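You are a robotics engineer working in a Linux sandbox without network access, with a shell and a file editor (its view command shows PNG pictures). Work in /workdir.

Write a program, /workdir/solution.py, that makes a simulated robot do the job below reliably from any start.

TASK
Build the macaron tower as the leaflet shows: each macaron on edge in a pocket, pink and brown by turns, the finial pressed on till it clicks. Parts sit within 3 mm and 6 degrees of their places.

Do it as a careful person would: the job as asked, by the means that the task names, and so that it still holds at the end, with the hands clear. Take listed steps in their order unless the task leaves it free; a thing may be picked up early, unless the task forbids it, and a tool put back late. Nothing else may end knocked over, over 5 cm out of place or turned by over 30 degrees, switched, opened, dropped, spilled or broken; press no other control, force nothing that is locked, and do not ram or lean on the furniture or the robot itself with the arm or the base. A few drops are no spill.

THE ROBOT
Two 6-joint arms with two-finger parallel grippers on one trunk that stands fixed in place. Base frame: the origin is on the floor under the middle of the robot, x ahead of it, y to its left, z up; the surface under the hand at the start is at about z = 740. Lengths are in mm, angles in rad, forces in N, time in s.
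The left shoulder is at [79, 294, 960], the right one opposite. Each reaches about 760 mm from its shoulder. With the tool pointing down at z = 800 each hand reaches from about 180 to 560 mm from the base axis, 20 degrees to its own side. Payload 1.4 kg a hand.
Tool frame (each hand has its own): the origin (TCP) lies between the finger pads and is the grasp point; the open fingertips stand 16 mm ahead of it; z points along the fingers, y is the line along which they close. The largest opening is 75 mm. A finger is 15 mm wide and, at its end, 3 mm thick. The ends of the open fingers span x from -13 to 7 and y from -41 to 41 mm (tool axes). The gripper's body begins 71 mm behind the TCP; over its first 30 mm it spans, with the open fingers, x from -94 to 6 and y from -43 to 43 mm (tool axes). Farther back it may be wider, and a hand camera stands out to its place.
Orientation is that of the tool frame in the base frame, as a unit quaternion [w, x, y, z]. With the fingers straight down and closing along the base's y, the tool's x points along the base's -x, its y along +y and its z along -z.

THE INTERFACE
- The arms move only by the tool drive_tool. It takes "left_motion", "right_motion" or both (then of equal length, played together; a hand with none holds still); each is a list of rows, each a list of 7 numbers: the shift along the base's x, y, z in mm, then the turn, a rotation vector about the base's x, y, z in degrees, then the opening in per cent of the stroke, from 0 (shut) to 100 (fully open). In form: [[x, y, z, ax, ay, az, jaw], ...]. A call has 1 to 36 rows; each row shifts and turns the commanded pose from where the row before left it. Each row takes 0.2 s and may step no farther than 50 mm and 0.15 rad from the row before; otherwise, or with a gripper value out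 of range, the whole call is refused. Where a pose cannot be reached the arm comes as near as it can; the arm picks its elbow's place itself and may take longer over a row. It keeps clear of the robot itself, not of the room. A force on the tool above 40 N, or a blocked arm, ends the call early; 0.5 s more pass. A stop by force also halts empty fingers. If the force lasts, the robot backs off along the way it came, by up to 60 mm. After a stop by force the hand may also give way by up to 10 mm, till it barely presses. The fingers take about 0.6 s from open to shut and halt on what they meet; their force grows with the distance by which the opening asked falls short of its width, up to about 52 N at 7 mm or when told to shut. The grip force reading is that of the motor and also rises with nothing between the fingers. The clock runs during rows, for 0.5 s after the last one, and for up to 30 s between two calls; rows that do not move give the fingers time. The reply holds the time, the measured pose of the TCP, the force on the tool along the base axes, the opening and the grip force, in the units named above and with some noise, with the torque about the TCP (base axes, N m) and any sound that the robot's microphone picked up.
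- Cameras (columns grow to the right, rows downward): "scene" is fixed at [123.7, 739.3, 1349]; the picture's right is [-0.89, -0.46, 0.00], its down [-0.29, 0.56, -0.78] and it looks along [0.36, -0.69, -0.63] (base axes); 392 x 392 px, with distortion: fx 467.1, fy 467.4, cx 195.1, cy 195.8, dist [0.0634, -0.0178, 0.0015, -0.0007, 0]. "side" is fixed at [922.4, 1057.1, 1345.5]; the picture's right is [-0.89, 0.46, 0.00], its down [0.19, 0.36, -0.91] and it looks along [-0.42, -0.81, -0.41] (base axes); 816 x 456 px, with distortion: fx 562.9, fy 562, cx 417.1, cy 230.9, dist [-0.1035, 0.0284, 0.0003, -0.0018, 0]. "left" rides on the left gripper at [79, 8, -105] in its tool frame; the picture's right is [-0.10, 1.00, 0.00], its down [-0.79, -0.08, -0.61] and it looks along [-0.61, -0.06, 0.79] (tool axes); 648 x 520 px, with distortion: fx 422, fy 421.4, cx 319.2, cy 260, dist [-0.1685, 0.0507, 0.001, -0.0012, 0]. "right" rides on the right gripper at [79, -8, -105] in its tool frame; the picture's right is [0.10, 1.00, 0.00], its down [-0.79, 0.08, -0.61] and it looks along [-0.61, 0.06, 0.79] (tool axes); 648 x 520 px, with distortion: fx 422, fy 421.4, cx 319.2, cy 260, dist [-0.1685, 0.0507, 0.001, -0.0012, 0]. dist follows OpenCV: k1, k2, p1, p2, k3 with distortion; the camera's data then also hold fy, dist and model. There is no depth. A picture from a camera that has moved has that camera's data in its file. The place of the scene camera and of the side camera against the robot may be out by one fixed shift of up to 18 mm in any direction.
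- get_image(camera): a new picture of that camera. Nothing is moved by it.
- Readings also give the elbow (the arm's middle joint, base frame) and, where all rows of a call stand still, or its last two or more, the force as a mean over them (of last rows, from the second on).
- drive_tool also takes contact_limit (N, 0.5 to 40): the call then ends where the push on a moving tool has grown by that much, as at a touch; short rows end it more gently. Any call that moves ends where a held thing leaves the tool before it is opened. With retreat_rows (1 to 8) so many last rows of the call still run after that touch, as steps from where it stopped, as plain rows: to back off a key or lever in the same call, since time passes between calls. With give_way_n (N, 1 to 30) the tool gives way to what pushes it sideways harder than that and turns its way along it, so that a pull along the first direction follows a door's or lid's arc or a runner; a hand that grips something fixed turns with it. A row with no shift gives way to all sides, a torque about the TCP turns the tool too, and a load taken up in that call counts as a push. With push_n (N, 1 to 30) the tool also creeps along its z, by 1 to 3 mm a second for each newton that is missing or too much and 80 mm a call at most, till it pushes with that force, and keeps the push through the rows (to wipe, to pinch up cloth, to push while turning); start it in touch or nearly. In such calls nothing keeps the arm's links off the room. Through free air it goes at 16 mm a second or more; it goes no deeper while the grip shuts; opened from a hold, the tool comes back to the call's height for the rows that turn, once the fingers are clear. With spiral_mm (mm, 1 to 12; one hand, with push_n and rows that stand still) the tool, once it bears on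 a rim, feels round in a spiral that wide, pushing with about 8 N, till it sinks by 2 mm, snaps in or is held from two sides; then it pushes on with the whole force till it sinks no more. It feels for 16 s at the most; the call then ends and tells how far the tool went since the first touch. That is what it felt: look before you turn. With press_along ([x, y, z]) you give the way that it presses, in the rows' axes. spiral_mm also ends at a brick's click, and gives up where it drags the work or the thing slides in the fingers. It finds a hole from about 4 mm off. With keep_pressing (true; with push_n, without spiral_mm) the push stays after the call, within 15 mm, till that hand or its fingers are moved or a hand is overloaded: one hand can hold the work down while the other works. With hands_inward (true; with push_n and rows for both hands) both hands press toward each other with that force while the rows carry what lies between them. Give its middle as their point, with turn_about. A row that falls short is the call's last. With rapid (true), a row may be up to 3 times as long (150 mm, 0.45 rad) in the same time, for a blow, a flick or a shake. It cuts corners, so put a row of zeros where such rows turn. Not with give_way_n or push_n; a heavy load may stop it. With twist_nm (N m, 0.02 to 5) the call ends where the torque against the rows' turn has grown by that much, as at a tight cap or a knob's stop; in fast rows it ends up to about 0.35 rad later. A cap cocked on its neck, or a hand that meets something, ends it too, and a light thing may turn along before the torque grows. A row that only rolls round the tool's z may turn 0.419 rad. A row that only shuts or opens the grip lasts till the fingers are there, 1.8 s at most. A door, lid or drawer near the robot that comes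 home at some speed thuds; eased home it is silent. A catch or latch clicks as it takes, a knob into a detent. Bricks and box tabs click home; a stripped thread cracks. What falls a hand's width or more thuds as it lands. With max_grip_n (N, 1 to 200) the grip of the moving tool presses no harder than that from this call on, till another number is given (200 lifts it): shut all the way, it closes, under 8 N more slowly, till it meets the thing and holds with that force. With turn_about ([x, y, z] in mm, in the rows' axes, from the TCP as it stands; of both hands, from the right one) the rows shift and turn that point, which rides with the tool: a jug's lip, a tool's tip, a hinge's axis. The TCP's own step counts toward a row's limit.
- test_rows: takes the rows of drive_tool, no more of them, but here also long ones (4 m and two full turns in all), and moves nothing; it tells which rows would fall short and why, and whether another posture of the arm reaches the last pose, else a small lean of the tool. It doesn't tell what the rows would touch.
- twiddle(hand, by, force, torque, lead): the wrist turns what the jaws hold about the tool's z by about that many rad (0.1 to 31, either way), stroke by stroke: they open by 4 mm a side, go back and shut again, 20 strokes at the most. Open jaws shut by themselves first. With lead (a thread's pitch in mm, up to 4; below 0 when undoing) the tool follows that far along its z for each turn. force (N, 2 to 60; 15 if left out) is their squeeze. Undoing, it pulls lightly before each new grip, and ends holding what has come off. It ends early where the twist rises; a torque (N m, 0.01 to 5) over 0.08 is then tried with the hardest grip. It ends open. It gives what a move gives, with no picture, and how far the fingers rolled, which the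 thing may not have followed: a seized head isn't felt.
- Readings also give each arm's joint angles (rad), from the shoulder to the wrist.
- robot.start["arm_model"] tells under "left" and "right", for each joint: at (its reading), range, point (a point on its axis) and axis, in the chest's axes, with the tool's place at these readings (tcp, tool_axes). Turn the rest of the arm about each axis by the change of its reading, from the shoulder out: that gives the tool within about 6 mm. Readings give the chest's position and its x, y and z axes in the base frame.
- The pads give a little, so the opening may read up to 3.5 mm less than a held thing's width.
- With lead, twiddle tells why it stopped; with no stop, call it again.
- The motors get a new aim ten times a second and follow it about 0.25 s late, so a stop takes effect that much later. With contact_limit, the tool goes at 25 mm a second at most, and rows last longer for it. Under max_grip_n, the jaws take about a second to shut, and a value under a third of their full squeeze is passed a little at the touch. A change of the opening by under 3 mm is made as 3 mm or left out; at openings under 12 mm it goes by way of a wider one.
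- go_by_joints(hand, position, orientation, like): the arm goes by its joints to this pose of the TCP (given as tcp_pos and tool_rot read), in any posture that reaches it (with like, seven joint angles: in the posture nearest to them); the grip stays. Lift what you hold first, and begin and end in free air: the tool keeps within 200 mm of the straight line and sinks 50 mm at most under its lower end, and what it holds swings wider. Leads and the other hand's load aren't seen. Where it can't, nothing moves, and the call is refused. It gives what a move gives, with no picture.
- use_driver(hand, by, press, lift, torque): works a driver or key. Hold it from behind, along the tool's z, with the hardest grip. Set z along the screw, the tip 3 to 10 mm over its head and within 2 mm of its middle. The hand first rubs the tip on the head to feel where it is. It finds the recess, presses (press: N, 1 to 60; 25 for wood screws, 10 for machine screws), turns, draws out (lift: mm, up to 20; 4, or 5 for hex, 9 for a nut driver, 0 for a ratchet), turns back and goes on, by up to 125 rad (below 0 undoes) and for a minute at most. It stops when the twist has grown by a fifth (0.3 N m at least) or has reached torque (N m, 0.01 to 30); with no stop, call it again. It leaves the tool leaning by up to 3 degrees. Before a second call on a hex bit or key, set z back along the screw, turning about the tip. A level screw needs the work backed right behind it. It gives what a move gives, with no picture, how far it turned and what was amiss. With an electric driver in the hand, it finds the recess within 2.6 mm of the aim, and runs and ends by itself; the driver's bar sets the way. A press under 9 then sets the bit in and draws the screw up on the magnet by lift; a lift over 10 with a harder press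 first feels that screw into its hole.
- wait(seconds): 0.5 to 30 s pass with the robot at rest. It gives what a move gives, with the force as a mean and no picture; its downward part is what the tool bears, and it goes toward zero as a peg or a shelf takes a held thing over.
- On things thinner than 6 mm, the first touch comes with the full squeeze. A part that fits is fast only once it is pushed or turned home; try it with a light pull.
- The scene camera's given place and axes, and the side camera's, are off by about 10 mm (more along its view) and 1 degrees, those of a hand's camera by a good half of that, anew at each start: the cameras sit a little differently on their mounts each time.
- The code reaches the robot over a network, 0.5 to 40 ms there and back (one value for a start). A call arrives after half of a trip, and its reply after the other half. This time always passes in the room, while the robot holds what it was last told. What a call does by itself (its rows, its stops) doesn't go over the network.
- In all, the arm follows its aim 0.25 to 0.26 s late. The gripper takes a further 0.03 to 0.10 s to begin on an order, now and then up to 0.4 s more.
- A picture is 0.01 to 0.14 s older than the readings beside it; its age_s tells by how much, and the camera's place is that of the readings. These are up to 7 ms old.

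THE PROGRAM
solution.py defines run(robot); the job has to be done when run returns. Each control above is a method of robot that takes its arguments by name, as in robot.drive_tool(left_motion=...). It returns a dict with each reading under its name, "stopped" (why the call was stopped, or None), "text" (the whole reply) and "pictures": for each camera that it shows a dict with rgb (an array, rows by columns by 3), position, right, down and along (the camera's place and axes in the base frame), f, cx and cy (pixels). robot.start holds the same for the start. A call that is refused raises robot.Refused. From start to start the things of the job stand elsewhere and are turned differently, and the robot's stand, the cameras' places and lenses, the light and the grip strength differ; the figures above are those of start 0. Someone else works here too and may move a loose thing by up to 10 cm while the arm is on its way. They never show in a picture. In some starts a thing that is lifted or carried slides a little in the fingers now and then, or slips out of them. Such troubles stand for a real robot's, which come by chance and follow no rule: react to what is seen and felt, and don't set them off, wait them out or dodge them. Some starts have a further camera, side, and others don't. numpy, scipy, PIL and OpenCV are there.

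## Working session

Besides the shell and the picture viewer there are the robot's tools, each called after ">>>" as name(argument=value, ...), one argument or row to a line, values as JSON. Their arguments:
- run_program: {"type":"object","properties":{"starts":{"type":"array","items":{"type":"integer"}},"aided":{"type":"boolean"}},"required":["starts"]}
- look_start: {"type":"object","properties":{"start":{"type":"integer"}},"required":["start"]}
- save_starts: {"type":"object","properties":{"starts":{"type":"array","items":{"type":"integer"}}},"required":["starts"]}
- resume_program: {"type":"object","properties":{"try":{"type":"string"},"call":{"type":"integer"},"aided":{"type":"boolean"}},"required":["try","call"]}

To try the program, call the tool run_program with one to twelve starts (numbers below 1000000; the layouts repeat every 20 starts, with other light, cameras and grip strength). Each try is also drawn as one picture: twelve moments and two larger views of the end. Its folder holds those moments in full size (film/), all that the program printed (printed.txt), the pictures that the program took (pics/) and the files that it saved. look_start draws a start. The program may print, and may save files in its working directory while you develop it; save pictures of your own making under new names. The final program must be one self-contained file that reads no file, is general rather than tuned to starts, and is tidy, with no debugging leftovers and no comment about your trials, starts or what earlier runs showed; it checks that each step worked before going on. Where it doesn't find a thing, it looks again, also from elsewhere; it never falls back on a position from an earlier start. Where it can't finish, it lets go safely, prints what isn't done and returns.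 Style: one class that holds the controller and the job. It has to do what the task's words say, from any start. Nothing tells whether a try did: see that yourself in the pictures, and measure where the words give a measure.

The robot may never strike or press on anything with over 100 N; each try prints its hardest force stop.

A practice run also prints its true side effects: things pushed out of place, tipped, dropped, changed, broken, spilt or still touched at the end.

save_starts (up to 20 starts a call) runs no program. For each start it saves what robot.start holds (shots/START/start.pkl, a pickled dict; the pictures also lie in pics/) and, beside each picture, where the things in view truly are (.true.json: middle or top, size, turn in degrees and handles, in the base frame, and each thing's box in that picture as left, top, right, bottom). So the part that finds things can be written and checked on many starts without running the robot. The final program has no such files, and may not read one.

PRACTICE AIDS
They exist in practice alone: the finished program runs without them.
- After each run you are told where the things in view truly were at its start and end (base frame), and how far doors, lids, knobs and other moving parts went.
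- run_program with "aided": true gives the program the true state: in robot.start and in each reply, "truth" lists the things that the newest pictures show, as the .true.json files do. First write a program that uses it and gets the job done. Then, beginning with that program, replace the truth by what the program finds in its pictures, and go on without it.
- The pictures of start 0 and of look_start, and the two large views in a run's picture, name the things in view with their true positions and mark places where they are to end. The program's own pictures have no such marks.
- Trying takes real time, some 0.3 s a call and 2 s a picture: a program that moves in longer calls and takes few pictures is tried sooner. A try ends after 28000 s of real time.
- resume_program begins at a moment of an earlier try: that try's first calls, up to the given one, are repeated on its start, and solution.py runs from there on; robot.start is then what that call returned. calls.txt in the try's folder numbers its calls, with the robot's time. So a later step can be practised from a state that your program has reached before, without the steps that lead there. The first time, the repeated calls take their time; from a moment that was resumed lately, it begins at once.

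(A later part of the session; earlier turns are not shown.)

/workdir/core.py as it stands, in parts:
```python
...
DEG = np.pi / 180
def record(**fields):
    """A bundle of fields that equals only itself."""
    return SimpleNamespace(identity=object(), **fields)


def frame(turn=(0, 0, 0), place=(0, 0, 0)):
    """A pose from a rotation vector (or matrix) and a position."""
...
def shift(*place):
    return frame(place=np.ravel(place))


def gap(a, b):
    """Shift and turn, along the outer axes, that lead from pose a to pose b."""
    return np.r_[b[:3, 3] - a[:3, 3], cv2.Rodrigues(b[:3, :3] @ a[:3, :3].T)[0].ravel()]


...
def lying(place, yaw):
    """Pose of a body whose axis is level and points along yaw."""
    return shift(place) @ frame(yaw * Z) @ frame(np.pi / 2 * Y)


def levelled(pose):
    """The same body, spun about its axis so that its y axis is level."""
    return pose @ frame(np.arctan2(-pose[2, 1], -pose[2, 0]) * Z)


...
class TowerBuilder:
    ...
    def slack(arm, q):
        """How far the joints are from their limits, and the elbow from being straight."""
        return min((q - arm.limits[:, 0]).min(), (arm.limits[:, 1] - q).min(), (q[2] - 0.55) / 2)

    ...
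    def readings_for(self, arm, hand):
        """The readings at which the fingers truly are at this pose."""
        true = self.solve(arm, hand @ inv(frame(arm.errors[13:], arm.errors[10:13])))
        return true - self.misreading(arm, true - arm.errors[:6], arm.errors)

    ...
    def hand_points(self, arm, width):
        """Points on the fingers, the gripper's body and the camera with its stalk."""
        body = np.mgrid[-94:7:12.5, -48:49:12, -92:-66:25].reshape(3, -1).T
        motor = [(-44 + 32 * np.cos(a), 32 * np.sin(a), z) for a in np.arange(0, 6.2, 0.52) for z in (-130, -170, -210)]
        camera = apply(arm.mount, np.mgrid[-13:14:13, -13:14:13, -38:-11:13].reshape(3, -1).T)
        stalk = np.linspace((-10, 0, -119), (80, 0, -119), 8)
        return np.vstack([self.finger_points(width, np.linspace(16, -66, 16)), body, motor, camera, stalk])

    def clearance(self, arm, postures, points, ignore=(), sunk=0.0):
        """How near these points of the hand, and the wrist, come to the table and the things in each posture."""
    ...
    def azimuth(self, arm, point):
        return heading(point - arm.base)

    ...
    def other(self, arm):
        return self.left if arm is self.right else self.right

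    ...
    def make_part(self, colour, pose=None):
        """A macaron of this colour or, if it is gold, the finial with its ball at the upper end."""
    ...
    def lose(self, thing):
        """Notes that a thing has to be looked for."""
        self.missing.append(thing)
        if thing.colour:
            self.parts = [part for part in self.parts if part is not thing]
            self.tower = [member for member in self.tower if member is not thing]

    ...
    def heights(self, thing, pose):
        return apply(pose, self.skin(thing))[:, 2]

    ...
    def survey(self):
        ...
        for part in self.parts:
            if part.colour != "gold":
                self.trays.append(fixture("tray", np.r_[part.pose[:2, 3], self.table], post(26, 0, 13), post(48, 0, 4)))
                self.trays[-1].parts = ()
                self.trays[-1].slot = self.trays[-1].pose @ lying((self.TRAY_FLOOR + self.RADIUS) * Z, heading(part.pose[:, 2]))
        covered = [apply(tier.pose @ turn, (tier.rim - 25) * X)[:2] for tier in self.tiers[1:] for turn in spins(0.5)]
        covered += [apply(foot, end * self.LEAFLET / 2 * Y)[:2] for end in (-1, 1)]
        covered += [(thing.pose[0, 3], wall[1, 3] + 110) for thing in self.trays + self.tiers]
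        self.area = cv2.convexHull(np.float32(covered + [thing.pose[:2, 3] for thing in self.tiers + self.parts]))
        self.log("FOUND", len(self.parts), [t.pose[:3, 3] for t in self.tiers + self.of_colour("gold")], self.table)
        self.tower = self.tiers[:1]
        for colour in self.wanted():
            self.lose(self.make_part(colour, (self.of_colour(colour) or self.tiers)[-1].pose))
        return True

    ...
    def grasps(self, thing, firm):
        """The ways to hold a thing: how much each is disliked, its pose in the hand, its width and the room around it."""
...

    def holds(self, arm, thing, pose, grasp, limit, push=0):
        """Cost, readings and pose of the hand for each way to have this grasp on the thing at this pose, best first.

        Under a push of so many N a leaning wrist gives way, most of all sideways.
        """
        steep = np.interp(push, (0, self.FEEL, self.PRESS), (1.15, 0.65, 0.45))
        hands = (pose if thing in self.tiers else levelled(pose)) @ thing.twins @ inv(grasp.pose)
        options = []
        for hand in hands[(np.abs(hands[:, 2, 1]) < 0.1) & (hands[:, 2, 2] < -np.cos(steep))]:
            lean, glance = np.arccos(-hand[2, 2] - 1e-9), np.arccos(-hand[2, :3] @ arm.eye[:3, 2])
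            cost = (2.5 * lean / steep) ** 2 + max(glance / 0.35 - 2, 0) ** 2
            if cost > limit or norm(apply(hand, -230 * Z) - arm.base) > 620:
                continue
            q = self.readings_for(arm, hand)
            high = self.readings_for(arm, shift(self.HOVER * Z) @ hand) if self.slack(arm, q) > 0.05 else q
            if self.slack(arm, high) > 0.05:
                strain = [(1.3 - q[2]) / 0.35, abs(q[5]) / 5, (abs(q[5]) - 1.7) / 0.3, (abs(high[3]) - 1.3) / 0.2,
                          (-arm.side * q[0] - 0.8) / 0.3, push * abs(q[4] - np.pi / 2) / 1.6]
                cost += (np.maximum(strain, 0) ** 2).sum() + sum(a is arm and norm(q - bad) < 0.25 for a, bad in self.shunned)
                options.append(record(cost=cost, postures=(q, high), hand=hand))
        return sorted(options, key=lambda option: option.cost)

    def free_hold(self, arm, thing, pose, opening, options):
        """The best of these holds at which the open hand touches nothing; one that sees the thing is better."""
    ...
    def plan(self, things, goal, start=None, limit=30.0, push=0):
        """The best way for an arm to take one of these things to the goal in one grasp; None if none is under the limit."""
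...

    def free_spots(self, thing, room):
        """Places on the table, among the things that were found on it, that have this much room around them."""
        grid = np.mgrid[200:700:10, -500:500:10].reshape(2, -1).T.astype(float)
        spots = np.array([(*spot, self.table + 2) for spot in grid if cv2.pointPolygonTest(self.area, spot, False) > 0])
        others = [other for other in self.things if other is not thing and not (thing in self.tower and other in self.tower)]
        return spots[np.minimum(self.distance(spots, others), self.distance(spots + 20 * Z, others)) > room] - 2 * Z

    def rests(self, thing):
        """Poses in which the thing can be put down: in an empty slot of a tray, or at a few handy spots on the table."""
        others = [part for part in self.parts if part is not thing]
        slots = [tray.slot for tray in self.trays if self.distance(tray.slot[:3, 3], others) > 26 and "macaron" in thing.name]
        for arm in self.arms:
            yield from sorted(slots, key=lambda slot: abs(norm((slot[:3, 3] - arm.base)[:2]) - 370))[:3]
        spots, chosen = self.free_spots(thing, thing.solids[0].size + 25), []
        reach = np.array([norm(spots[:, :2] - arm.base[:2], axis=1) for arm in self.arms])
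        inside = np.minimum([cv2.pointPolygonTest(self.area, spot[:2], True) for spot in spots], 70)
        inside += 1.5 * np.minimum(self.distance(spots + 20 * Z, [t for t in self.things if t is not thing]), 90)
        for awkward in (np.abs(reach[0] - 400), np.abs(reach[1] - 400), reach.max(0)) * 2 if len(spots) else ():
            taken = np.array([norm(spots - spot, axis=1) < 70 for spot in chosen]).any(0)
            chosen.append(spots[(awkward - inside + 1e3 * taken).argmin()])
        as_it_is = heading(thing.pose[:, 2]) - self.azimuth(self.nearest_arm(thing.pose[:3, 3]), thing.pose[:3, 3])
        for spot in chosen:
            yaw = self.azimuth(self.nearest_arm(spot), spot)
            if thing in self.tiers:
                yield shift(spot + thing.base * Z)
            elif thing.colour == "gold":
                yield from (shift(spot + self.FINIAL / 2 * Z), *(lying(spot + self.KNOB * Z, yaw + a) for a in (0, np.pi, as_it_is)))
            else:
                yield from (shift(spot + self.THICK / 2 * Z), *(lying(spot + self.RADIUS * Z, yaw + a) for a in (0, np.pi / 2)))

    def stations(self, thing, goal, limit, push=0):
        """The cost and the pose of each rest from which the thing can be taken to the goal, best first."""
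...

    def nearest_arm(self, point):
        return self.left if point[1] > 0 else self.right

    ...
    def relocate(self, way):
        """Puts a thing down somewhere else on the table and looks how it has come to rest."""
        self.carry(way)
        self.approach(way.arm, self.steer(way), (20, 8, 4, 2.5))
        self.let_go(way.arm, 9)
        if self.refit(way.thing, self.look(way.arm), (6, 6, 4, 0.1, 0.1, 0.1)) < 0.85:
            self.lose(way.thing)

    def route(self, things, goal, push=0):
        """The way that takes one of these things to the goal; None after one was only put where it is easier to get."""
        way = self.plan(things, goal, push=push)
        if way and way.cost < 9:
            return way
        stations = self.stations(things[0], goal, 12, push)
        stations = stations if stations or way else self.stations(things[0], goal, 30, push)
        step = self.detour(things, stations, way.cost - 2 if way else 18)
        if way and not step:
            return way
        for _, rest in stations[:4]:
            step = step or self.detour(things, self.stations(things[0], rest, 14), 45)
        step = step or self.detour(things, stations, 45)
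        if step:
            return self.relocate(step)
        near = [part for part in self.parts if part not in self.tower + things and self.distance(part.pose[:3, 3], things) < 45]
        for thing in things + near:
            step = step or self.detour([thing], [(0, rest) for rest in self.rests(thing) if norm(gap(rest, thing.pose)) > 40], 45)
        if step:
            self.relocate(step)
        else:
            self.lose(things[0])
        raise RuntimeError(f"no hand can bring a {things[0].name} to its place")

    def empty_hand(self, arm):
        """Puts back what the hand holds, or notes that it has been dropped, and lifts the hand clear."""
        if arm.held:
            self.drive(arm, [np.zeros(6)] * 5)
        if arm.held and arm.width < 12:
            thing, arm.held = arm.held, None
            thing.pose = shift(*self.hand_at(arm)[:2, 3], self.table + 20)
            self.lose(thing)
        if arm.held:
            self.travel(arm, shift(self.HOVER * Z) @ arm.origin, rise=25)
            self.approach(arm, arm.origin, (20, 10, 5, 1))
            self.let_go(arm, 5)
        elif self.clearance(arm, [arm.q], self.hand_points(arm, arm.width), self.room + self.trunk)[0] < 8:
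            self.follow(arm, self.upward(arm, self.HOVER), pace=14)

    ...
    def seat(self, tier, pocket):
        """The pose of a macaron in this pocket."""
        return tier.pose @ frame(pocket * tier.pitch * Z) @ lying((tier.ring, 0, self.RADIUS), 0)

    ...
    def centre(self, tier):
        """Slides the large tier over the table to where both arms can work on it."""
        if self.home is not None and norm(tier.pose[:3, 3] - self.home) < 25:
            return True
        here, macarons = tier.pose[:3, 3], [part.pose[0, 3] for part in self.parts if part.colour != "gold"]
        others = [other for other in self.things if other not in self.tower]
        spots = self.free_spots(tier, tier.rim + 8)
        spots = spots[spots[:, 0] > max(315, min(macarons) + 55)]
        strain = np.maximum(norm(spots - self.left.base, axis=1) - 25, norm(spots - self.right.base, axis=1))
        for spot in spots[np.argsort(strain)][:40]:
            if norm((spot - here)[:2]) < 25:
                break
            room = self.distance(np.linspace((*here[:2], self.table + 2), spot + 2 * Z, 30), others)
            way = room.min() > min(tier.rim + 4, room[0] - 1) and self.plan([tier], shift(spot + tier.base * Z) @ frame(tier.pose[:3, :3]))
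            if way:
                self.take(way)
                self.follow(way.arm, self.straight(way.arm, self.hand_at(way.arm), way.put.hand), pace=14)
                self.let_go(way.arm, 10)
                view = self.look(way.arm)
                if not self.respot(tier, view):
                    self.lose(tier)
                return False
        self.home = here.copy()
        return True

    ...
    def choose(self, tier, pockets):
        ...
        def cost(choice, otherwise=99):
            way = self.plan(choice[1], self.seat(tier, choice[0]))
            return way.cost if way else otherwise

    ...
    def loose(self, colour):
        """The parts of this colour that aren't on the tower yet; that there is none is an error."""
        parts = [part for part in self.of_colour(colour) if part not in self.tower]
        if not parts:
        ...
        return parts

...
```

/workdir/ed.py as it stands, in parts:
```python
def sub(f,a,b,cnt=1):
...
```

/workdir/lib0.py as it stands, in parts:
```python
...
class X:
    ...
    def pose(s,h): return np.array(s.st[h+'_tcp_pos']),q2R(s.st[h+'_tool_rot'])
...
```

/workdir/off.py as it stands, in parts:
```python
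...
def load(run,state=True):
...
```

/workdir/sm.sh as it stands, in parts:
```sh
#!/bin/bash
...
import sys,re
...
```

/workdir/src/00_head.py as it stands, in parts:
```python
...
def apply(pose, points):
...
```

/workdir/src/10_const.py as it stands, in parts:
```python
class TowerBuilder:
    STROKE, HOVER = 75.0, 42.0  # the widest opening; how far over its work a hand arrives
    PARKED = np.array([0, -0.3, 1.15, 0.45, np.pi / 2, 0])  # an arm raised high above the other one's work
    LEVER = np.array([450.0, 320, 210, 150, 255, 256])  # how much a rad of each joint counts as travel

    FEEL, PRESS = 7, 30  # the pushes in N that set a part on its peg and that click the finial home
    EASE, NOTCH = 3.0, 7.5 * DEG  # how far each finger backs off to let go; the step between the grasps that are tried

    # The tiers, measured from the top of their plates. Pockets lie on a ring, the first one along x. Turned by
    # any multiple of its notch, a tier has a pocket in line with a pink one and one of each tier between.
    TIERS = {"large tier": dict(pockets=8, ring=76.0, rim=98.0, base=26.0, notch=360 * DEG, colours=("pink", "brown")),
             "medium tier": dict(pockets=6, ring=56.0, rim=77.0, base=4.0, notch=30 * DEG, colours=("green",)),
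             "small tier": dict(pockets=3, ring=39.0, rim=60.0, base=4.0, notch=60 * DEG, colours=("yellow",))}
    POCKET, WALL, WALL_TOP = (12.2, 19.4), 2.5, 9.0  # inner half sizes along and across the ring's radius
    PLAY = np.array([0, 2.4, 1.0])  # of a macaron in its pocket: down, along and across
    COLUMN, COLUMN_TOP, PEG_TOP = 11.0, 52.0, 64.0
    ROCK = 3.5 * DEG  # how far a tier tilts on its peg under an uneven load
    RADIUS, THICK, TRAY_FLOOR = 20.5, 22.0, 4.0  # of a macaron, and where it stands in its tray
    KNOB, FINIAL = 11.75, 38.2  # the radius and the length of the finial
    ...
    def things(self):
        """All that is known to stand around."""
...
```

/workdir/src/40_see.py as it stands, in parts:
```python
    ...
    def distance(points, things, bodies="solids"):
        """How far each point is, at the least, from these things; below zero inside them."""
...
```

```bash
cd /workdir && cat t71.py off.py; cat > t72.py <<'E'
import sys,pickle,time,itertools
from core import *
np.set_printoptions(precision=2,suppress=True,linewidth=200)
def ck(f):
    b=TowerBuilder.__new__(TowerBuilder); vars(b).update(pickle.load(open('/workdir/runs/'+f,'rb'))); b.log=print
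    return b
if __name__=='__main__':
  for f in sys.argv[1:]:
    b=ck(f); tier=b.tiers[2]; fin=b.loose('gold')[0]
    goal=tier.pose @ shift(0, 0, b.COLUMN_TOP + b.FINIAL / 2)
    print(f,goal[:3,3],goal[:3,2],fin.pose[:3,3],fin.pose[:3,2],b.table, len(b.shunned))
    for arm in b.arms:
        print(arm.name,arm.errors[:6], norm((goal[:3,3]-arm.base)[:2]))
        for g in b.grasps(fin,True):
            h=b.holds(arm,fin,goal,g,30,30)
            if h and g.dislike==0:
                fh=b.free_hold(arm,fin,goal,g.width+6,[copy(o) for o in h])
                print('  ',np.arctan2(g.pose[0,2],g.pose[2,2])/DEG,len(h),round(h[0].cost,1),h[0].postures[0],fh and round(fh.cost,1))
    for rest in b.rests(fin):
        w=b.plan([fin],goal,rest,60,30); print(rest[:3,3],rest[:3,2],w and w.cost)
E
export OMP_NUM_THREADS=1; python3 t72.py 034_start63/ck_small_535.pkl 034_start62/ck_small_551.pkl
```

```text
from t53 import *
b=load('033_start9'); b.log=print; arm=b.right
for t in b.trays: t.slot=t.pose@lying(24.5*Z,.05)
b.area=cv2.convexHull(np.float32(list(b.area.reshape(-1,2))+[(t.pose[0,3],b.room[1].pose[1,3]+1e6-25+110) for t in b.trays+b.tiers]))
g=[p for p in b.parts if p.colour=='green' and p not in b.tower][0]; b.shunned=[]
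def reloc(w): print('RELOC',w.arm.name,round(w.cost,1),w.goal[:3,3],'tilt',np.arccos(abs(w.goal[2,2]))/DEG,'leans',[int(np.arccos(-h.hand[2,2])/DEG) for h in (w.take,w.put)]); w.thing.pose=w.goal
b.relocate=reloc
def stand(w,t): print('STAND',w.arm.name,round(w.cost,1),[int(np.arccos(-h.hand[2,2])/DEG) for h in (w.take,w.put)]); w.thing.pose=None
b.stand=stand
for pos in ((520,-146),(609,-73),(676,-20),(600,200),(500,-420)):
    g.pose=shift(*pos,b.table+11); print(pos); t=time.time()
    for k in range(5):
        try: b.fill(b.tiers[1])
        except RuntimeError as e: print(e); b.parts+=[g]*(g not in b.parts)
        if g.pose is None: break
    print(time.time()-t)
import pickle,cv2,numpy as np,types,sys
import core
from core import *
np.set_printoptions(precision=2,suppress=True,linewidth=200)
def load(run,state=True):
    start,calls,st=pickle.load(open(f'runs/{run}/rec.pkl','rb'))
    if state and st and 'full' in st:
        b=TowerBuilder.__new__(TowerBuilder); vars(b).update(st['full']); b.robot=types.SimpleNamespace(start=start)
    else:
        b=TowerBuilder(types.SimpleNamespace(start=start))
        if state and st:
            for a in b.arms: a.errors,a.eye=st['arms'][a.name]
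            b.table=st['table']
    b.log=print
    b.st=st; b.calls=calls
    return b
def getview(b,i):
    n,k,r=b.calls[i]; cam=k['camera']; p=dict(r['pictures'][cam]); p['rgb']=cv2.imdecode(p['png'],1)
    a=b.left if cam=='left' else b.right
    for j in range(i,-1,-1):
        if cam+'_width' in b.calls[j][2]: a.width=b.calls[j][2][cam+'_width'];break
    a.q=b.solve(a,b.camera_pose(p)@inv(a.mount)); v=b.make_view(a,p); v.rgb=p['rgb']; v.i=i; return v
def pics(b): return [i for i,c in enumerate(b.calls) if c[0]=='get_image' and c[1]['camera'] in('left','right')]
034_start63/ck_small_535.pkl [432.38  90.92 952.63] [-0. -0.  1.] [ 462.26 -293.18  749.6 ] [ 0.91  0.42 -0.01] 741.8803710514221 0
left [ 0.   -0.02  0.03 -0.01  0.01  0.1 ] 427.15378193663497
   -165.0 9 2.7 [ 0.51  0.54  1.23  1.11  1.55 -0.19] 2.8
   -157.5 10 6.2 [ 0.51  0.41  1.45  0.89  1.53 -0.19] 6.3
   157.5 3 52.3 [0.28 0.36 1.63 0.96 1.21 1.97] 52.3
   165.0 3 23.8 [0.33 0.4  1.52 1.09 1.33 2.  ] 23.9
   172.49999999999997 2 7.6 [ 0.66  0.55  1.26  1.3   1.7  -1.87] 7.6
right [-0.    0.01 -0.01  0.06  0.03 -0.01] 539.9639172523822
[530.   310.   760.98] [0. 0. 1.] 4.465000155094676
[530.   310.   753.63] [1.   0.02 0.  ] None
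[530.   310.   753.63] [-1.   -0.02  0.  ] None
[530.   310.   753.63] [0.91 0.42 0.  ] None
[ 460.   -340.    760.98] [0. 0. 1.] None
[ 460.   -340.    753.63] [ 1.  -0.1  0. ] None
[ 460.   -340.    753.63] [-1.   0.1  0. ] None
[ 460.   -340.    753.63] [0.95 0.31 0.  ] None
[570.   -10.   760.98] [0. 0. 1.] None
[570.   -10.   753.63] [0.87 0.49 0.  ] None
[570.   -10.   753.63] [-0.87 -0.49  0.  ] None
[570.   -10.   753.63] [0.6 0.8 0. ] None
[510.   240.   760.98] [0. 0. 1.] 4.46392437974133
[510.   240.   753.63] [ 0.99 -0.13  0.  ] None
[510.   240.   753.63] [-0.99  0.13  0.  ] None
[510.   240.   753.63] [0.96 0.28 0.  ] None
[ 530.   -330.    760.98] [0. 0. 1.] None
[ 530.   -330.    753.63] [ 1.   -0.06  0.  ] None
[ 530.   -330.    753.63] [-1.    0.06  0.  ] None
[ 530.   -330.    753.63] [0.94 0.34 0.  ] None
[570.   -80.   760.98] [0. 0. 1.] None
[570.   -80.   753.63] [0.92 0.4  0.  ] None
[570.   -80.   753.63] [-0.92 -0.4   0.  ] None
[570.   -80.   753.63] [0.68 0.73 0.  ] None
034_start62/ck_small_551.pkl [433.35  25.81 952.27] [ 0.01 -0.01  1.  ] [ 623.29 -389.08  750.56] [-0.64  0.77 -0.03] 741.4043058912121 6
left [-0.03  0.02 -0.03  0.06 -0.02  0.02] 463.2198292820593
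   -165.0 3 3.5 [ 0.67  0.69  0.99  1.16  1.6  -0.02] 3.6
   -157.5 9 5.6 [ 0.67  0.52  1.27  0.91  1.6  -0.02] 5.7
   157.5 2 47.8 [0.45 0.55 1.33 1.1  1.22 1.88] 47.8
   165.0 2 20.0 [0.49 0.59 1.22 1.2  1.35 1.91] 20.1
right [-0.   -0.02  0.04 -0.03 -0.03 -0.01] 495.52600864576493
   -157.5 2 7.3 [0.72 0.72 0.95 1.09 1.61 0.06] 7.4
   157.5 2 53.8 [0.51 0.7  1.12 1.2  1.2  1.97] 53.8
[540.  270.  760.5] [0. 0. 1.] 8.455244992084424
[540.   270.   753.15] [ 1.   -0.06  0.  ] None
[540.   270.   753.15] [-1.    0.06  0.  ] None
[540.   270.   753.15] [-0.71  0.7   0.  ] None
[ 450.  -400.   760.5] [0. 0. 1.] 55.040820966573015
[ 450.   -400.    753.15] [ 0.97 -0.25  0.  ] None
[ 450.   -400.    753.15] [-0.97  0.25  0.  ] None
[ 450.   -400.    753.15] [-0.57  0.82  0.  ] None
[620.    0.  760.5] [0. 0. 1.] None
[620.     0.   753.15] [0.88 0.47 0.  ] None
[620.     0.   753.15] [-0.88 -0.47  0.  ] None
[620.     0.   753.15] [-0.97  0.22  0.  ] None
[540.  200.  760.5] [0. 0. 1.] 8.455204181453425
[540.   200.   753.15] [ 0.98 -0.2   0.  ] None
[540.   200.   753.15] [-0.98  0.2   0.  ] None
[540.   200.   753.15] [-0.6  0.8  0. ] None
[ 520.  -400.   760.5] [0. 0. 1.] 55.097154441533945
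[ 520.   -400.    753.15] [ 0.98 -0.21  0.  ] None
[ 520.   -400.    753.15] [-0.98  0.21  0.  ] None
[ 520.   -400.    753.15] [-0.6  0.8  0. ] None
[570.  -50.  760.5] [0. 0. 1.] None
[570.   -50.   753.15] [0.9  0.44 0.  ] None
[570.   -50.   753.15] [-0.9  -0.44  0.  ] None
[570.   -50.   753.15] [-0.97  0.26  0.  ] None
```

```bash
cd /workdir && cat > t73.py <<'E'
from t72 import *
b=ck('034_start62/ck_small_551.pkl'); tier=b.tiers[2]; fin=b.loose('gold')[0]; arm=b.right
goal=tier.pose @ shift(0, 0, b.COLUMN_TOP + b.FINIAL / 2)
print(arm.limits)
rest=shift(450,-400,760.5)
for g in b.grasps(fin,True):
    a=np.arctan2(g.pose[0,2],g.pose[2,2])/DEG
    if abs(a+157.5)<1:
        h=b.holds(arm,fin,rest,g,30); print(g.dislike,g.pose[:3,3],[round(o.cost,1) for o in h])
        pts=b.hand_points(arm,g.width+14)
        for o in h[:3]:
            print(o.postures[0],b.clearance(arm,o.postures,pts,[fin]), [(t.name,round(b.distance(apply(o.hand,pts),[t]).min(),1)) for t in b.things if b.distance(apply(o.hand,pts),[t]).min()<10], apply(o.hand,pts)[:,2].min()-b.table)
E
export OMP_NUM_THREADS=1; python3 t73.py
```

```text
[[-2.58  3.02]
 [-1.54  2.06]
 [ 0.03  3.05]
 [-1.54  1.54]
 [ 0.03  3.11]
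 [-2.06  2.06]]
0 [-5.06  0.   -0.39] [np.float64(1.7), np.float64(1.7), np.float64(1.7), np.float64(1.7), np.float64(1.7), np.float64(1.7), np.float64(1.7), np.float64(1.7), np.float64(1.7), np.float64(1.7), np.float64(1.8), np.float64(1.8), np.float64(1.8), np.float64(2.2), np.float64(2.5)]
[-0.25  0.63  1.95  0.19  1.61  0.03] [-0.28 23.35] [] -0.28068914273433165
[-0.26  0.63  1.95  0.2   1.51 -0.23] [-0.28 16.97] [] -0.28068914273433165
[-0.23  0.64  1.94  0.21  1.72  0.29] [-0.28 28.77] [] -0.28068914273433165
0.8 [-6.21  0.   -3.16] [np.float64(1.7), np.float64(1.7), np.float64(1.7), np.float64(1.7), np.float64(1.7), np.float64(1.7), np.float64(1.7), np.float64(1.7), np.float64(1.7), np.float64(1.7), np.float64(1.8), np.float64(1.8), np.float64(1.8), np.float64(2.2), np.float64(2.5)]
[-0.25  0.64  1.96  0.18  1.61  0.03] [-3.28 23.35] [] -3.2806891427343317
[-0.26  0.64  1.95  0.19  1.51 -0.23] [-3.28 16.97] [] -3.2806891427343317
[-0.23  0.64  1.94  0.2   1.72  0.29] [-3.28 28.77] [] -3.2806891427343317
0.7 [-2.56  0.    1.61] [np.float64(1.7), np.float64(1.7), np.float64(1.7), np.float64(1.7), np.float64(1.7), np.float64(1.7), np.float64(1.7), np.float64(1.7), np.float64(1.7), np.float64(1.7), np.float64(1.8), np.float64(1.8), np.float64(1.8), np.float64(2.2), np.float64(2.5)]
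[-0.25  0.63  1.94  0.2   1.61  0.03] [ 2.52 22.95] [] 2.5237785032009015
[-0.26  0.63  1.94  0.22  1.51 -0.23] [ 2.52 16.94] [] 2.5237785032009015
[-0.23  0.63  1.93  0.23  1.72  0.29] [ 2.52 28.03] [] 2.5237785032009015
1.5 [-3.71  0.   -1.16] [np.float64(1.7), np.float64(1.7), np.float64(1.7), np.float64(1.7), np.float64(1.7), np.float64(1.7), np.float64(1.7), np.float64(1.7), np.float64(1.7), np.float64(1.7), np.float64(1.8), np.float64(1.8), np.float64(1.8), np.float64(2.2), np.float64(2.5)]
[-0.25  0.64  1.95  0.19  1.61  0.03] [-0.48 22.95] [] -0.47622149679909853
[-0.26  0.64  1.94  0.21  1.51 -0.23] [-0.48 16.94] [] -0.47622149679909853
[-0.23  0.64  1.93  0.22  1.72  0.29] [-0.47 28.03] [] -0.47622149679909853
```

View /workdir/runs/034_start63/film.png

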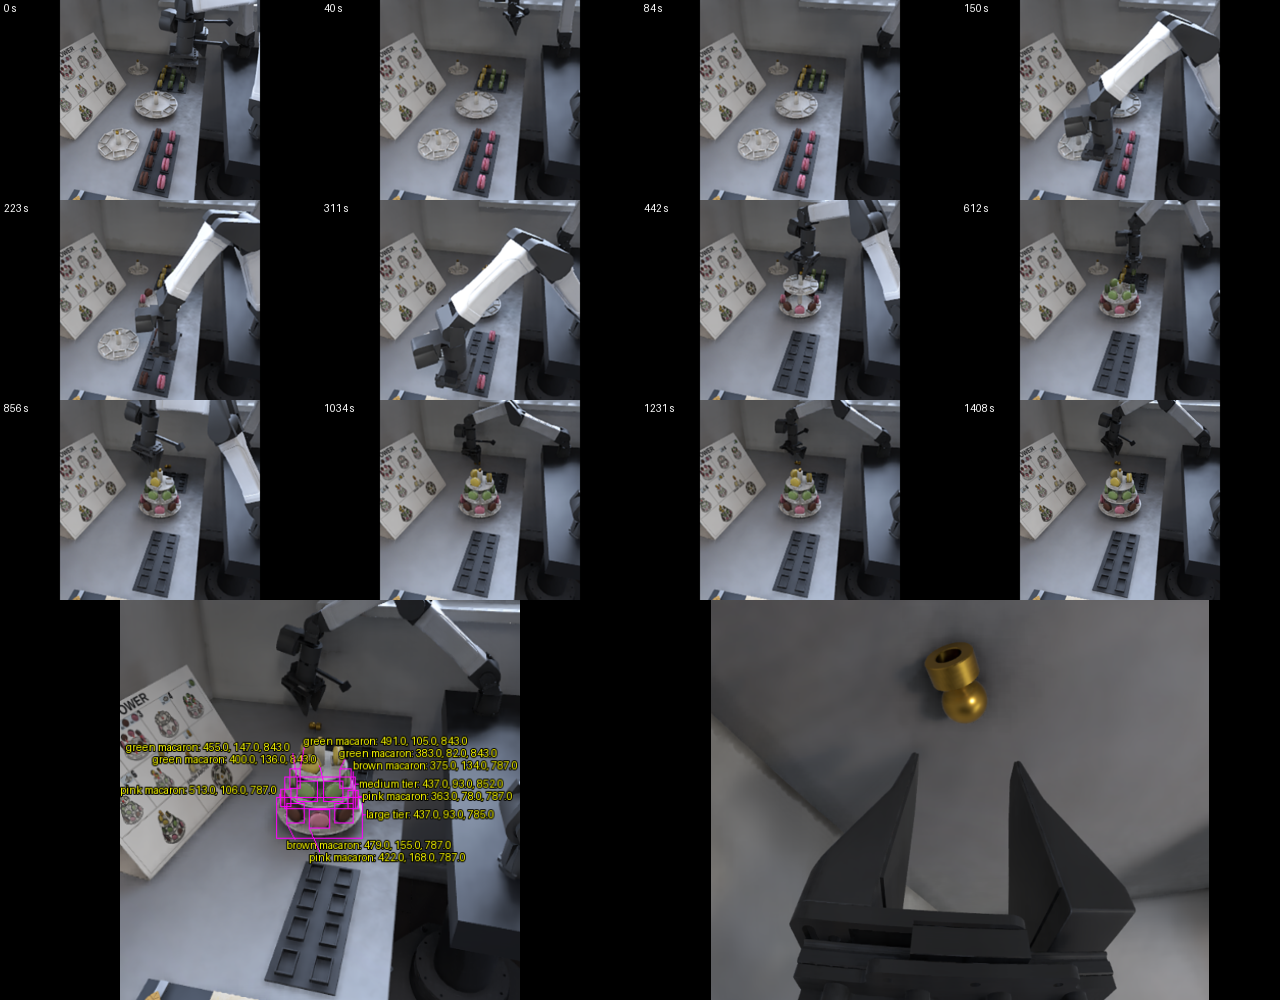

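```bash
cd /workdir && cp -r src old/src_ctx10 && cp core.py old/core_ctx10.py && cat ed.py && cat > v/p6.py <<'E'
from ed import *
f='src/70_plan.py'
s=open(f).read()
a=s.index("    def holds(self"); b=s.index("    def free_spots(self")
s=s[:a]+'''    def site(self, thing, pose, push=0):
        """A pose at which a thing is taken or put; it keeps what has been worked out about holding the thing there."""
        return record(thing=thing, pose=pose, push=push, grasps=self.grasps(thing, firm=push > 0), known={}, onward=np.inf)

    @staticmethod
    def recall(method, site, arm, grasp, *more):
        """What the method gives for this grasp at this site, worked out only once."""
        key = (arm.name, grasp.pose.tobytes(), *more)
        if key not in site.known:
            site.known[key] = method(site, arm, grasp, *more)
        return site.known[key]

    def holds(self, site, arm, grasp):
        """Cost, readings and pose of the hand for each way to have this grasp at the site, best first.

        Under a push of so many N a leaning wrist gives way, most of all sideways.
        """
        steep = np.interp(site.push, (0, self.FEEL, self.PRESS), (1.15, 0.65, 0.45))
        hands = (site.pose if site.thing in self.tiers else levelled(site.pose)) @ site.thing.twins @ inv(grasp.pose)
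        options = []
        for hand in hands[(np.abs(hands[:, 2, 1]) < 0.1) & (hands[:, 2, 2] < -np.cos(steep))]:
            lean, glance = np.arccos(-hand[2, 2] - 1e-9), np.arccos(-hand[2, :3] @ arm.eye[:3, 2])
            cost = (2.5 * lean / steep) ** 2 + max(glance / 0.35 - 2, 0) ** 2
            if cost > self.HOPELESS or norm(apply(hand, -230 * Z) - arm.base) > 620:
                continue
            q = self.readings_for(arm, hand)
            high = self.readings_for(arm, shift(self.HOVER * Z) @ hand) if self.slack(arm, q) > 0.05 else q
            if self.slack(arm, high) > 0.05:
                strain = [(1.3 - q[2]) / 0.35, abs(q[5]) / 5, (abs(q[5]) - 1.7) / 0.3, (abs(high[3]) - 1.3) / 0.2,
                          (-arm.side * q[0] - 0.8) / 0.3, site.push * abs(q[4] - np.pi / 2) / 1.6]
                cost += (np.maximum(strain, 0) ** 2).sum() + sum(a is arm and norm(q - bad) < 0.25 for a, bad in self.shunned)
                options.append(record(cost=cost, postures=(q, high), hand=hand))
        return sorted(options, key=lambda option: option.cost)

    def free_hold(self, site, arm, grasp, play):
        """The best hold at which the hand, opened by this play, touches nothing; one that sees the thing is better."""
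        points, best = self.hand_points(arm, grasp.width + 2 * play), None
        others = [other for other in self.things if other is not site.thing]
        sunk = self.table - self.heights(site.thing, site.pose).min()
        sunk *= sunk > -8
        for option in map(copy, self.recall(self.holds, site, arm, grasp)):
            if best and best.cost < option.cost:
                break
            room = self.clearance(arm, option.postures, points, [site.thing], sunk)
            if room[0] > 1.5 and room[1] > 6:
                eye = apply(shift(self.HOVER * Z) @ option.hand, arm.eye[:3, 3])
                option.blind = self.distance(np.linspace(site.pose[:3, 3], eye, 30)[4:], others, "parts").min() < 3
                option.cost += 4 * option.blind + max(0, 1 - room[0] / 4)
                best = option if not best or option.cost < best.cost else best
        return best

    def plan(self, starts, goal, limit=HOPELESS):
        """The best way to take a thing from one of these sites to another in one grasp; None if none is under the limit."""
        ways, best = [], None
        for arm, grasp, start in itertools.product(self.arms, goal.grasps, starts):
            least = grasp.dislike
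            for site in (goal, start):
                holds = least < limit and self.recall(self.holds, site, arm, grasp)
                least += holds[0].cost if holds else limit
            ways.append((least, arm, grasp, start))
        for least, arm, grasp, start in sorted(ways, key=lambda way: way[0]):
            if least >= limit:
                break
            put = self.recall(self.free_hold, goal, arm, grasp, self.EASE)
            take = put and self.recall(self.free_hold, start, arm, grasp, grasp.play)
            if take and grasp.dislike + take.cost + put.cost < limit:
                limit = grasp.dislike + take.cost + put.cost
                best = record(cost=limit, arm=arm, thing=start.thing, grasp=grasp, take=take, put=put, goal=goal.pose)
        return best

    def ends(self, things, goal, push=0):
        """The sites of these things, which are all alike, and the site at the goal for any one of them."""
        thing = things[0] if len(things) == 1 else self.make_part(things[0].colour)
        return [self.site(thing, thing.pose) for thing in things], self.site(thing, goal, push)

    def detour(self, starts, goal, limit):
        """The first way of the chain, by one rest or more, that costs least to the goal; None if none is under the limit."""
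        rests, best = [self.site(goal.thing, pose) for pose in self.rests(goal.thing)], None
        site, goal.onward = goal, 0
        while rests:
            for rest in rests:
                way = self.plan([rest], site, min(rest.onward, limit) - site.onward - self.REGRASP)
                rest.onward = site.onward + self.REGRASP + way.cost if way else rest.onward
            site = min(rests, key=lambda rest: rest.onward)
            if site.onward >= limit:
                break
            rests = [rest for rest in rests if rest is not site]
            way = self.plan(starts, site, limit - site.onward)
            if way:
                best, limit = way, site.onward + way.cost
        return best

'''+s[b:]
a=s.index("    def rests(self"); b=s.index("    def nearest_arm(self")
s=s[:a]+'''    def rests(self, thing):
        """Poses in which the thing can be put down: in empty slots of the trays, and on the table near one arm or both."""
        others = [other for other in self.things if other is not thing]
        slots = [tray.slot for tray in self.trays if "macaron" in thing.name
                 and self.distance(tray.slot[:3, 3], [other for other in others if other.colour]) > 26]
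        for arm in self.arms:
            yield from sorted(slots, key=lambda slot: abs(norm((slot[:3, 3] - arm.base)[:2]) - 370))[:3]
        spots, chosen = self.free_spots(thing, thing.solids[0].size + (25 if thing in self.tiers else 10)), []
        reach = np.array([norm(spots[:, :2] - arm.base[:2], axis=1) for arm in self.arms])
        room = np.minimum([cv2.pointPolygonTest(self.area, spot[:2], True) for spot in spots], 70)
        room += 1.5 * np.minimum(self.distance(spots + 20 * Z, others), 90)
        for awkward in (*np.abs(reach - 400), reach.max(0), 3 * reach.max(0)) * 2 if len(spots) else ():
            taken = np.array([norm(spots - spot, axis=1) < 70 for spot in chosen]).any(0)
            chosen.append(spots[(awkward - room + 1e4 * taken).argmin()])
        for spot in chosen:
            yaws = self.azimuth(self.nearest_arm(spot), spot) + np.arange(6) * np.pi / 3
            if thing in self.tiers:
                yield shift(spot + thing.base * Z)
            elif thing.colour == "gold":
                yield from (shift(spot + self.FINIAL / 2 * Z), *(lying(spot + self.KNOB * Z, yaw) for yaw in yaws))
            else:
                yield from (shift(spot + self.THICK / 2 * Z), *(lying(spot + self.RADIUS * Z, yaws[0] + a) for a in (0, np.pi / 2)))

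'''+s[b:]
open(f,'w').write(s)
f='src/75_handle.py'
s=open(f).read()
a=s.index("    def route(self"); b=s.index("    def empty_hand(self")
s=s[:a]+'''    def route(self, things, goal, push=0):
        """The way that takes one of these things to the goal; None after one was only put where it is easier to get."""
        starts, end = self.ends(things, goal, push)
        way = self.plan(starts, end)
        step = None if way and way.cost < 9 else self.detour(starts, end, way.cost if way else 2 * self.HOPELESS)
        if step or way:
            return self.relocate(step) if step else way
        near = [part for part in self.parts if part not in self.tower + things and self.distance(part.pose[:3, 3], things) < 45]
        for thing in near + things:
            rests = [rest for rest in self.rests(thing) if norm(gap(rest, thing.pose)) > 40]
            step = step or min(filter(None, (self.plan(*self.ends([thing], rest)) for rest in rests)), key=lambda way: way.cost, default=None)
        if step:
            self.relocate(step)
        else:
            self.lose(things[0])
        raise RuntimeError(f"no hand can bring a {things[0].name} to its place")

'''+s[b:]
open(f,'w').write(s)
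sub('src/80_job.py',"and self.plan([tier], shift(spot + tier.base * Z) @ frame(tier.pose[:3, :3]))","and self.plan(*self.ends([tier], frame(tier.pose[:3, :3], spot + tier.base * Z)))")
sub('src/80_job.py',"way = self.plan(choice[1], self.seat(tier, choice[0]))","way = self.plan(*self.ends(choice[1], self.seat(tier, choice[0])))")
sub('src/10_const.py',"\n\n    # The tiers, measured","\n    REGRASP, HOPELESS = 2.5, 30.0  # in the planner's costs: putting a thing down on the way; a way not worth trying\n\n    # The tiers, measured")
sub('src/60_calib.py',"        self.area = cv2","        covered += [(min(x for x, _ in covered), thing.pose[1, 3]) for thing in self.trays]\n        self.area = cv2")
E
PYTHONPATH=/workdir python3 v/p6.py && ./go.sh && cat > t74.py <<'E'
from t72 import *
import glob
def fix(b):
    for t in b.trays:
        if not hasattr(t,'slot'): t.slot=t.pose@lying(24.5*Z,0)
    if hasattr(b,'detour') and hasattr(b,'site'):
        front=min(t.pose[0,3] for t in b.trays)
        b.area=cv2.convexHull(np.float32(list(b.area.reshape(-1,2))+[(front,t.pose[1,3]) for t in b.trays]))
    return b
def desc(w): return '%s%.1f(%d,%d)'%(w.arm.name[0].upper(),w.cost,*[int(np.arccos(-h.hand[2,2])/DEG) for h in (w.take,w.put)])
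if __name__=='__main__':
  for f in sys.argv[1:]:
    b=fix(ck(f)); tier=b.tiers[2]; fin=b.loose('gold')[0]; out=[]
    goal=tier.pose @ shift(0, 0, b.COLUMN_TOP + b.FINIAL / 2); t=time.time()
    def reloc(w): out.append(desc(w)+'>%d,%d%s'%(*w.goal[:2,3],'^' if abs(w.goal[2,2])>.9 else '_')); w.thing.pose=w.goal
    b.relocate=reloc; p=fin.pose[:2,3].round()
    try:
        for k in range(6):
            w=b.route([fin],goal,30)
            if w: out.append(desc(w)); break
    except RuntimeError as e: out.append('FAIL')
    print(f.split('/')[0],goal[:2,3].round(),p,*out,'%.0fs'%(time.time()-t),flush=True)
E
export OMP_NUM_THREADS=1; cd runs; L=$(ls 034*/ck_small_*); cd ..; (python3 t74.py $(echo "$L" | head -6) > v/o1.txt 2>&1 &  python3 t74.py $(echo "$L" | tail -6) > v/o2.txt 2>&1; wait); cat v/o1.txt v/o2.txt
```

```text
def sub(f,a,b,cnt=1):
    s=open(f).read(); assert a in s,(f,a); open(f,'w').write(s.replace(a,b) if cnt==0 else s.replace(a,b,cnt))
def cut(f,a,b,new):
    s=open(f).read(); i=s.index(a); j=s.index(b,i) if b else len(s); open(f,'w').write(s[:i]+new+s[j:])
034_start60 [384.  33.] [ 379. -359.] R3.7(0,0)>460,-350_ R14.1(37,52)>520,50^ L5.0(15,14) 120s
034_start61 [417. -84.] [ 574. -302.] R1.5(3,0)>450,-220_ R11.8(45,45)>450,-220^ R4.5(15,15) 73s
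034_start62 [433.  26.] [ 623. -389.] R6.3(24,22)>450,-400_ R14.6(37,52)>360,140^ L8.5(22,21) 115s
034_start63 [432.  91.] [ 462. -293.] R1.7(7,7)>460,-340_ R15.2(37,52)>350,200^ L4.5(15,15) 96s
034_start64 [414. -61.] [ 570. -389.] R1.6(8,7)>350,-180_ R12.6(45,45)>350,-180^ R4.6(15,14) 85s
034_start65 [336. -61.] [ 508. -450.] R11.2(43,45)>520,-220^ R2.2(7,7) 32s
034_start66 [425. -31.] [ 691. -323.] R12.4(45,45)>350,-140^ R5.0(15,14) 30s
034_start67 [381.  15.] [ 507. -274.] R11.9(44,45)>510,-390^ R5.1(15,14) 26s
034_start68 [367.  87.] [ 711. -250.] R19.7(45,45)>470,0_ L12.1(45,45)>460,220^ L1.7(0,0) 112s
034_start69 [413.  -9.] [ 585. -311.] R12.4(45,45)>540,-50^ R10.0(22,23) 39s
034_start70 [376. -73.] [ 598. -383.] R6.8(14,14)>450,-210_ R11.9(45,45)>520,-200^ R1.6(0,0) 110s
034_start71 [328.  -3.] [ 534. -299.] R0.6(5,0)>470,-250_ R12.8(37,52)>440,170^ L1.7(0,0) 134s
```

```bash
cd /workdir && cat v/o1.txt v/o2.txt && grep -n "def " src/70_plan.py && ./sm.sh 034_start60 034_start61 034_start64 034_start65 034_start66 034_start67 034_start68 034_start69 034_start70 034_start71 | grep -v "FOUND\|DONE\|^[0-9]/"| cut -c1-420
```

```text
034_start60 [384.  33.] [ 379. -359.] R3.7(0,0)>460,-350_ R14.1(37,52)>520,50^ L5.0(15,14) 120s
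034_start61 [417. -84.] [ 574. -302.] R1.5(3,0)>450,-220_ R11.8(45,45)>450,-220^ R4.5(15,15) 73s
034_start62 [433.  26.] [ 623. -389.] R6.3(24,22)>450,-400_ R14.6(37,52)>360,140^ L8.5(22,21) 115s
034_start63 [432.  91.] [ 462. -293.] R1.7(7,7)>460,-340_ R15.2(37,52)>350,200^ L4.5(15,15) 96s
034_start64 [414. -61.] [ 570. -389.] R1.6(8,7)>350,-180_ R12.6(45,45)>350,-180^ R4.6(15,14) 85s
034_start65 [336. -61.] [ 508. -450.] R11.2(43,45)>520,-220^ R2.2(7,7) 32s
034_start66 [425. -31.] [ 691. -323.] R12.4(45,45)>350,-140^ R5.0(15,14) 30s
034_start67 [381.  15.] [ 507. -274.] R11.9(44,45)>510,-390^ R5.1(15,14) 26s
034_start68 [367.  87.] [ 711. -250.] R19.7(45,45)>470,0_ L12.1(45,45)>460,220^ L1.7(0,0) 112s
034_start69 [413.  -9.] [ 585. -311.] R12.4(45,45)>540,-50^ R10.0(22,23) 39s
034_start70 [376. -73.] [ 598. -383.] R6.8(14,14)>450,-210_ R11.9(45,45)>520,-200^ R1.6(0,0) 110s
034_start71 [328.  -3.] [ 534. -299.] R0.6(5,0)>470,-250_ R12.8(37,52)>440,170^ L1.7(0,0) 134s
3:    def grasps(self, thing, firm):
15:    def finial_grasps(self, leans, firm):
26:    def site(self, thing, pose, push=0):
31:    def recall(method, site, arm, grasp, *more):
38:    def holds(self, site, arm, grasp):
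60:    def free_hold(self, site, arm, grasp, play):
77:    def plan(self, starts, goal, limit=HOPELESS):
96:    def ends(self, things, goal, push=0):
101:    def detour(self, starts, goal, limit):
118:    def free_spots(self, thing, room):
125:    def rests(self, thing):
148:    def nearest_arm(self, point):
== 034_start60
[142 p40 272s] TROUBLE the brown macaron doesn't stand in its pocket
[484 p111 861s] TROUBLE the finial isn't where it was
Ll0 Lb1 Lp0 Lb0 Lb1 Lbr3 Lp0 Lp0 Lpr3 Lm3 (7:-0,0,-1) Lg1 Rg2 Rg1 Rg1 Rg0 Rg1 Rs3 (7:2,-0,13) (7:1,-0,13) (7:-0,1,1) Ry2 Ry1 Ry1 Rf4 Rf15 Lf8 Lf4 (7:-0,1,2) (15:-1,-0,-0) SNAP (30:-2,1,-6)
== 034_start61
Rl0 Rb3 Lb2 Lb2 Lbr5 Rp2 Rp4 Lp1 Lp0 Lm6 (7:-0,-1,-0) Rg1 Rg1 Rg0 Rg0 Rg0 Rgr5 Rs23 Rs3 (7:0,-0,1) Ry1 Ry0 Ryr5 Rf2 Rf12 Rf5 (7:-0,0,2) SNAP (15:-0,-0,-0)
== 034_start64
[487 p108 891s] TROUBLE no hand can bring a finial to its place
Rl6 Rb3 Lb6 Rp1 Lp2 Lp1 Lb1 Lb1 Lp0 Lm6 (7:0,1,1) Rg1 Rg1 Rg0 Rg0 Rg0 Rg0 Rs5 (7:1,-2,1) Ry1 Ry0 Ry0 Rf2 Rf4 Rf12 Rf4 (7:-1,-0,2) SNAP (15:-2,-1,-1)
== 034_start65
[184 p48 365s] TROUBLE the brown macaron doesn't stand in its pocket
[391 p88 741s] TEXT ['heard: thud', 'stopped in row 25 (right hand): the held thing left the tool; the commanded pose is now the measured one']
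[391 p88 741s] TROUBLE the right arm was stopped: stopped in row 25 (right hand): the held thing left the tool; the commanded pose is now the measured one
Rl0 Lp1 Lp1 Rb1 Lb0 Lb0 Lb0 Lp0 Lp0 Lm0 (7:0,-0,10) (7:1,-0,10) (7:0,0,10) (7:-1,-0,10) (7:1,1,-1) Rg0 Rg0 Rg0 Rg0 Rg0 Rgr12 Rg0 Rs7 (7:0,0,13) (7:-0,-0,13) (7:1,1,14) (7:-0,0,1) Ry1 Ry0 Ry1 Rf11 Rf2 (7:1,0,12) (7:-1,-1,2) SNAP (15:-2,-1,0)
== 034_start66
[578 p122 1062s] TROUBLE the finial didn't click
Rl5 Lb1 Rb6 Lp4 Lp4 Lb1 Lb1 Lbr3 Lp0 Lp0 Lm2 (7:1,1,11) (7:-1,1,-0) Rgr6 Rg1 Rg1 Rg0 Rg0 Rg1 Rs11 Rs2 (7:-0,0,0) Ryr10 Ry1 Ry1 Rf13 Rf13 Rf8 (7:3,2,13) (7:5,4,13) (7:2,3,2) (15:1,1,-1) (30:0,-1,-8) (30:0,-0,-9) (30:2,1,-10) Rf1 Rf5 (7:0,0,12) (7:1,4,11) (7:-0,-1,13) (7:-1,-1,2) SNAP (15:-1,-2,0)
== 034_start67
[70 p26 176s] TROUBLE the large tier isn't where it was
[154 p42 318s] TROUBLE the brown macaron doesn't stand in its pocket
[439 p103 851s] TEXT ['stopped in row 7 (right hand): the held thing left the tool; the commanded pose is now the measured one']
[439 p103 851s] TROUBLE the right arm was stopped: stopped in row 7 (right hand): the held thing left the tool; the commanded pose is now the measured one
[482 p110 918s] TEXT ['stopped in row 7 (left hand): the held thing left the tool; the commanded pose is now the measured one']
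[482 p110 918s] TROUBLE the left arm was stopped: stopped in row 7 (left hand): the held thing left the tool; the commanded pose is now the measured one
Ll1 Lp1 Ll0 Lp1 Lb1 Lb1 Lp0 Lb0 Lb0 Lp0 Lp0 Lm0 (7:-0,1,10) (7:1,-0,1) Lg2 Rg1 Rg1 Rg1 Rg0 Rg0 Rs11 Rs12 (7:2,1,13) (7:-0,-1,1) Lyr6 Lyr7 Ry0 Lyr4 Ry1 Rf12 Rf5 (7:-1,-1,3) (15:0,1,1) SNAP (30:-2,-3,-4)
== 034_start68
Ll0 Lb0 Lb0 Lb1 Lb1 Lp0 Lp0 Lp0 Lp0 Lm1 (7:-0,1,-0) Lg0 Lg2 Lg2 Rg2 Rg1 Rg0 Rs10 (7:-0,0,-1) Ry4 Ry2 Ry1 Rf20 Lf12 Lf2 (7:1,1,3) SNAP (15:1,1,1)
== 034_start69
[64 p25 162s] TROUBLE the pink macaron isn't where it was
Rl0 Lpr3 Rp6 Lb2 Lb2 Lp1 Lp0 Lb0 Lb1 Lp0 Lm5 (7:1,-0,-1) Rg1 Rg1 Rg1 Rg1 Rg0 Rg0 Rs4 (7:1,-1,11) (7:-1,-1,-1) Ry1 Ry1 Ry1 Rf4 Rf14 Rf5 (7:1,-0,3) SNAP (15:-0,-0,0)
== 034_start70
[372 p85 684s] TEXT ['stopped in row 6 (right hand): the held thing left the tool; the commanded pose is now the measured one']
[372 p85 684s] TROUBLE the right arm was stopped: stopped in row 6 (right hand): the held thing left the tool; the commanded pose is now the measured one
Rl0 Rb2 Lb3 Rp1 Rp3 Lb1 Lbr4 Lp1 Lp0 Lm1 (7:0,0,-1) Rg0 Rg0 Rg0 Rg0 Rg0 Rg0 Rgr9 Rs2 (7:-0,0,-1) Ry0 Ry0 Ry0 Rf7 Rf10 Rf2 (7:-1,1,3) SNAP (15:-2,0,0)
== 034_start71
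Ll0 Lpr3 Lb1 Lb1 Lb1 Lb1 Lp0 Lpr3 Lpr3 Lpr3 Lm0 (7:0,2,-1) Rg0 Rg0 Rg0 Rg0 Rg0 Rg0 Rs0 (7:-1,0,10) (7:2,1,1) Ry0 Ry0 Ry0 Rf2 Lf12 Lf2 (7:-1,-1,3) (15:-2,-3,1) SNAP (30:-5,-0,-5)
```

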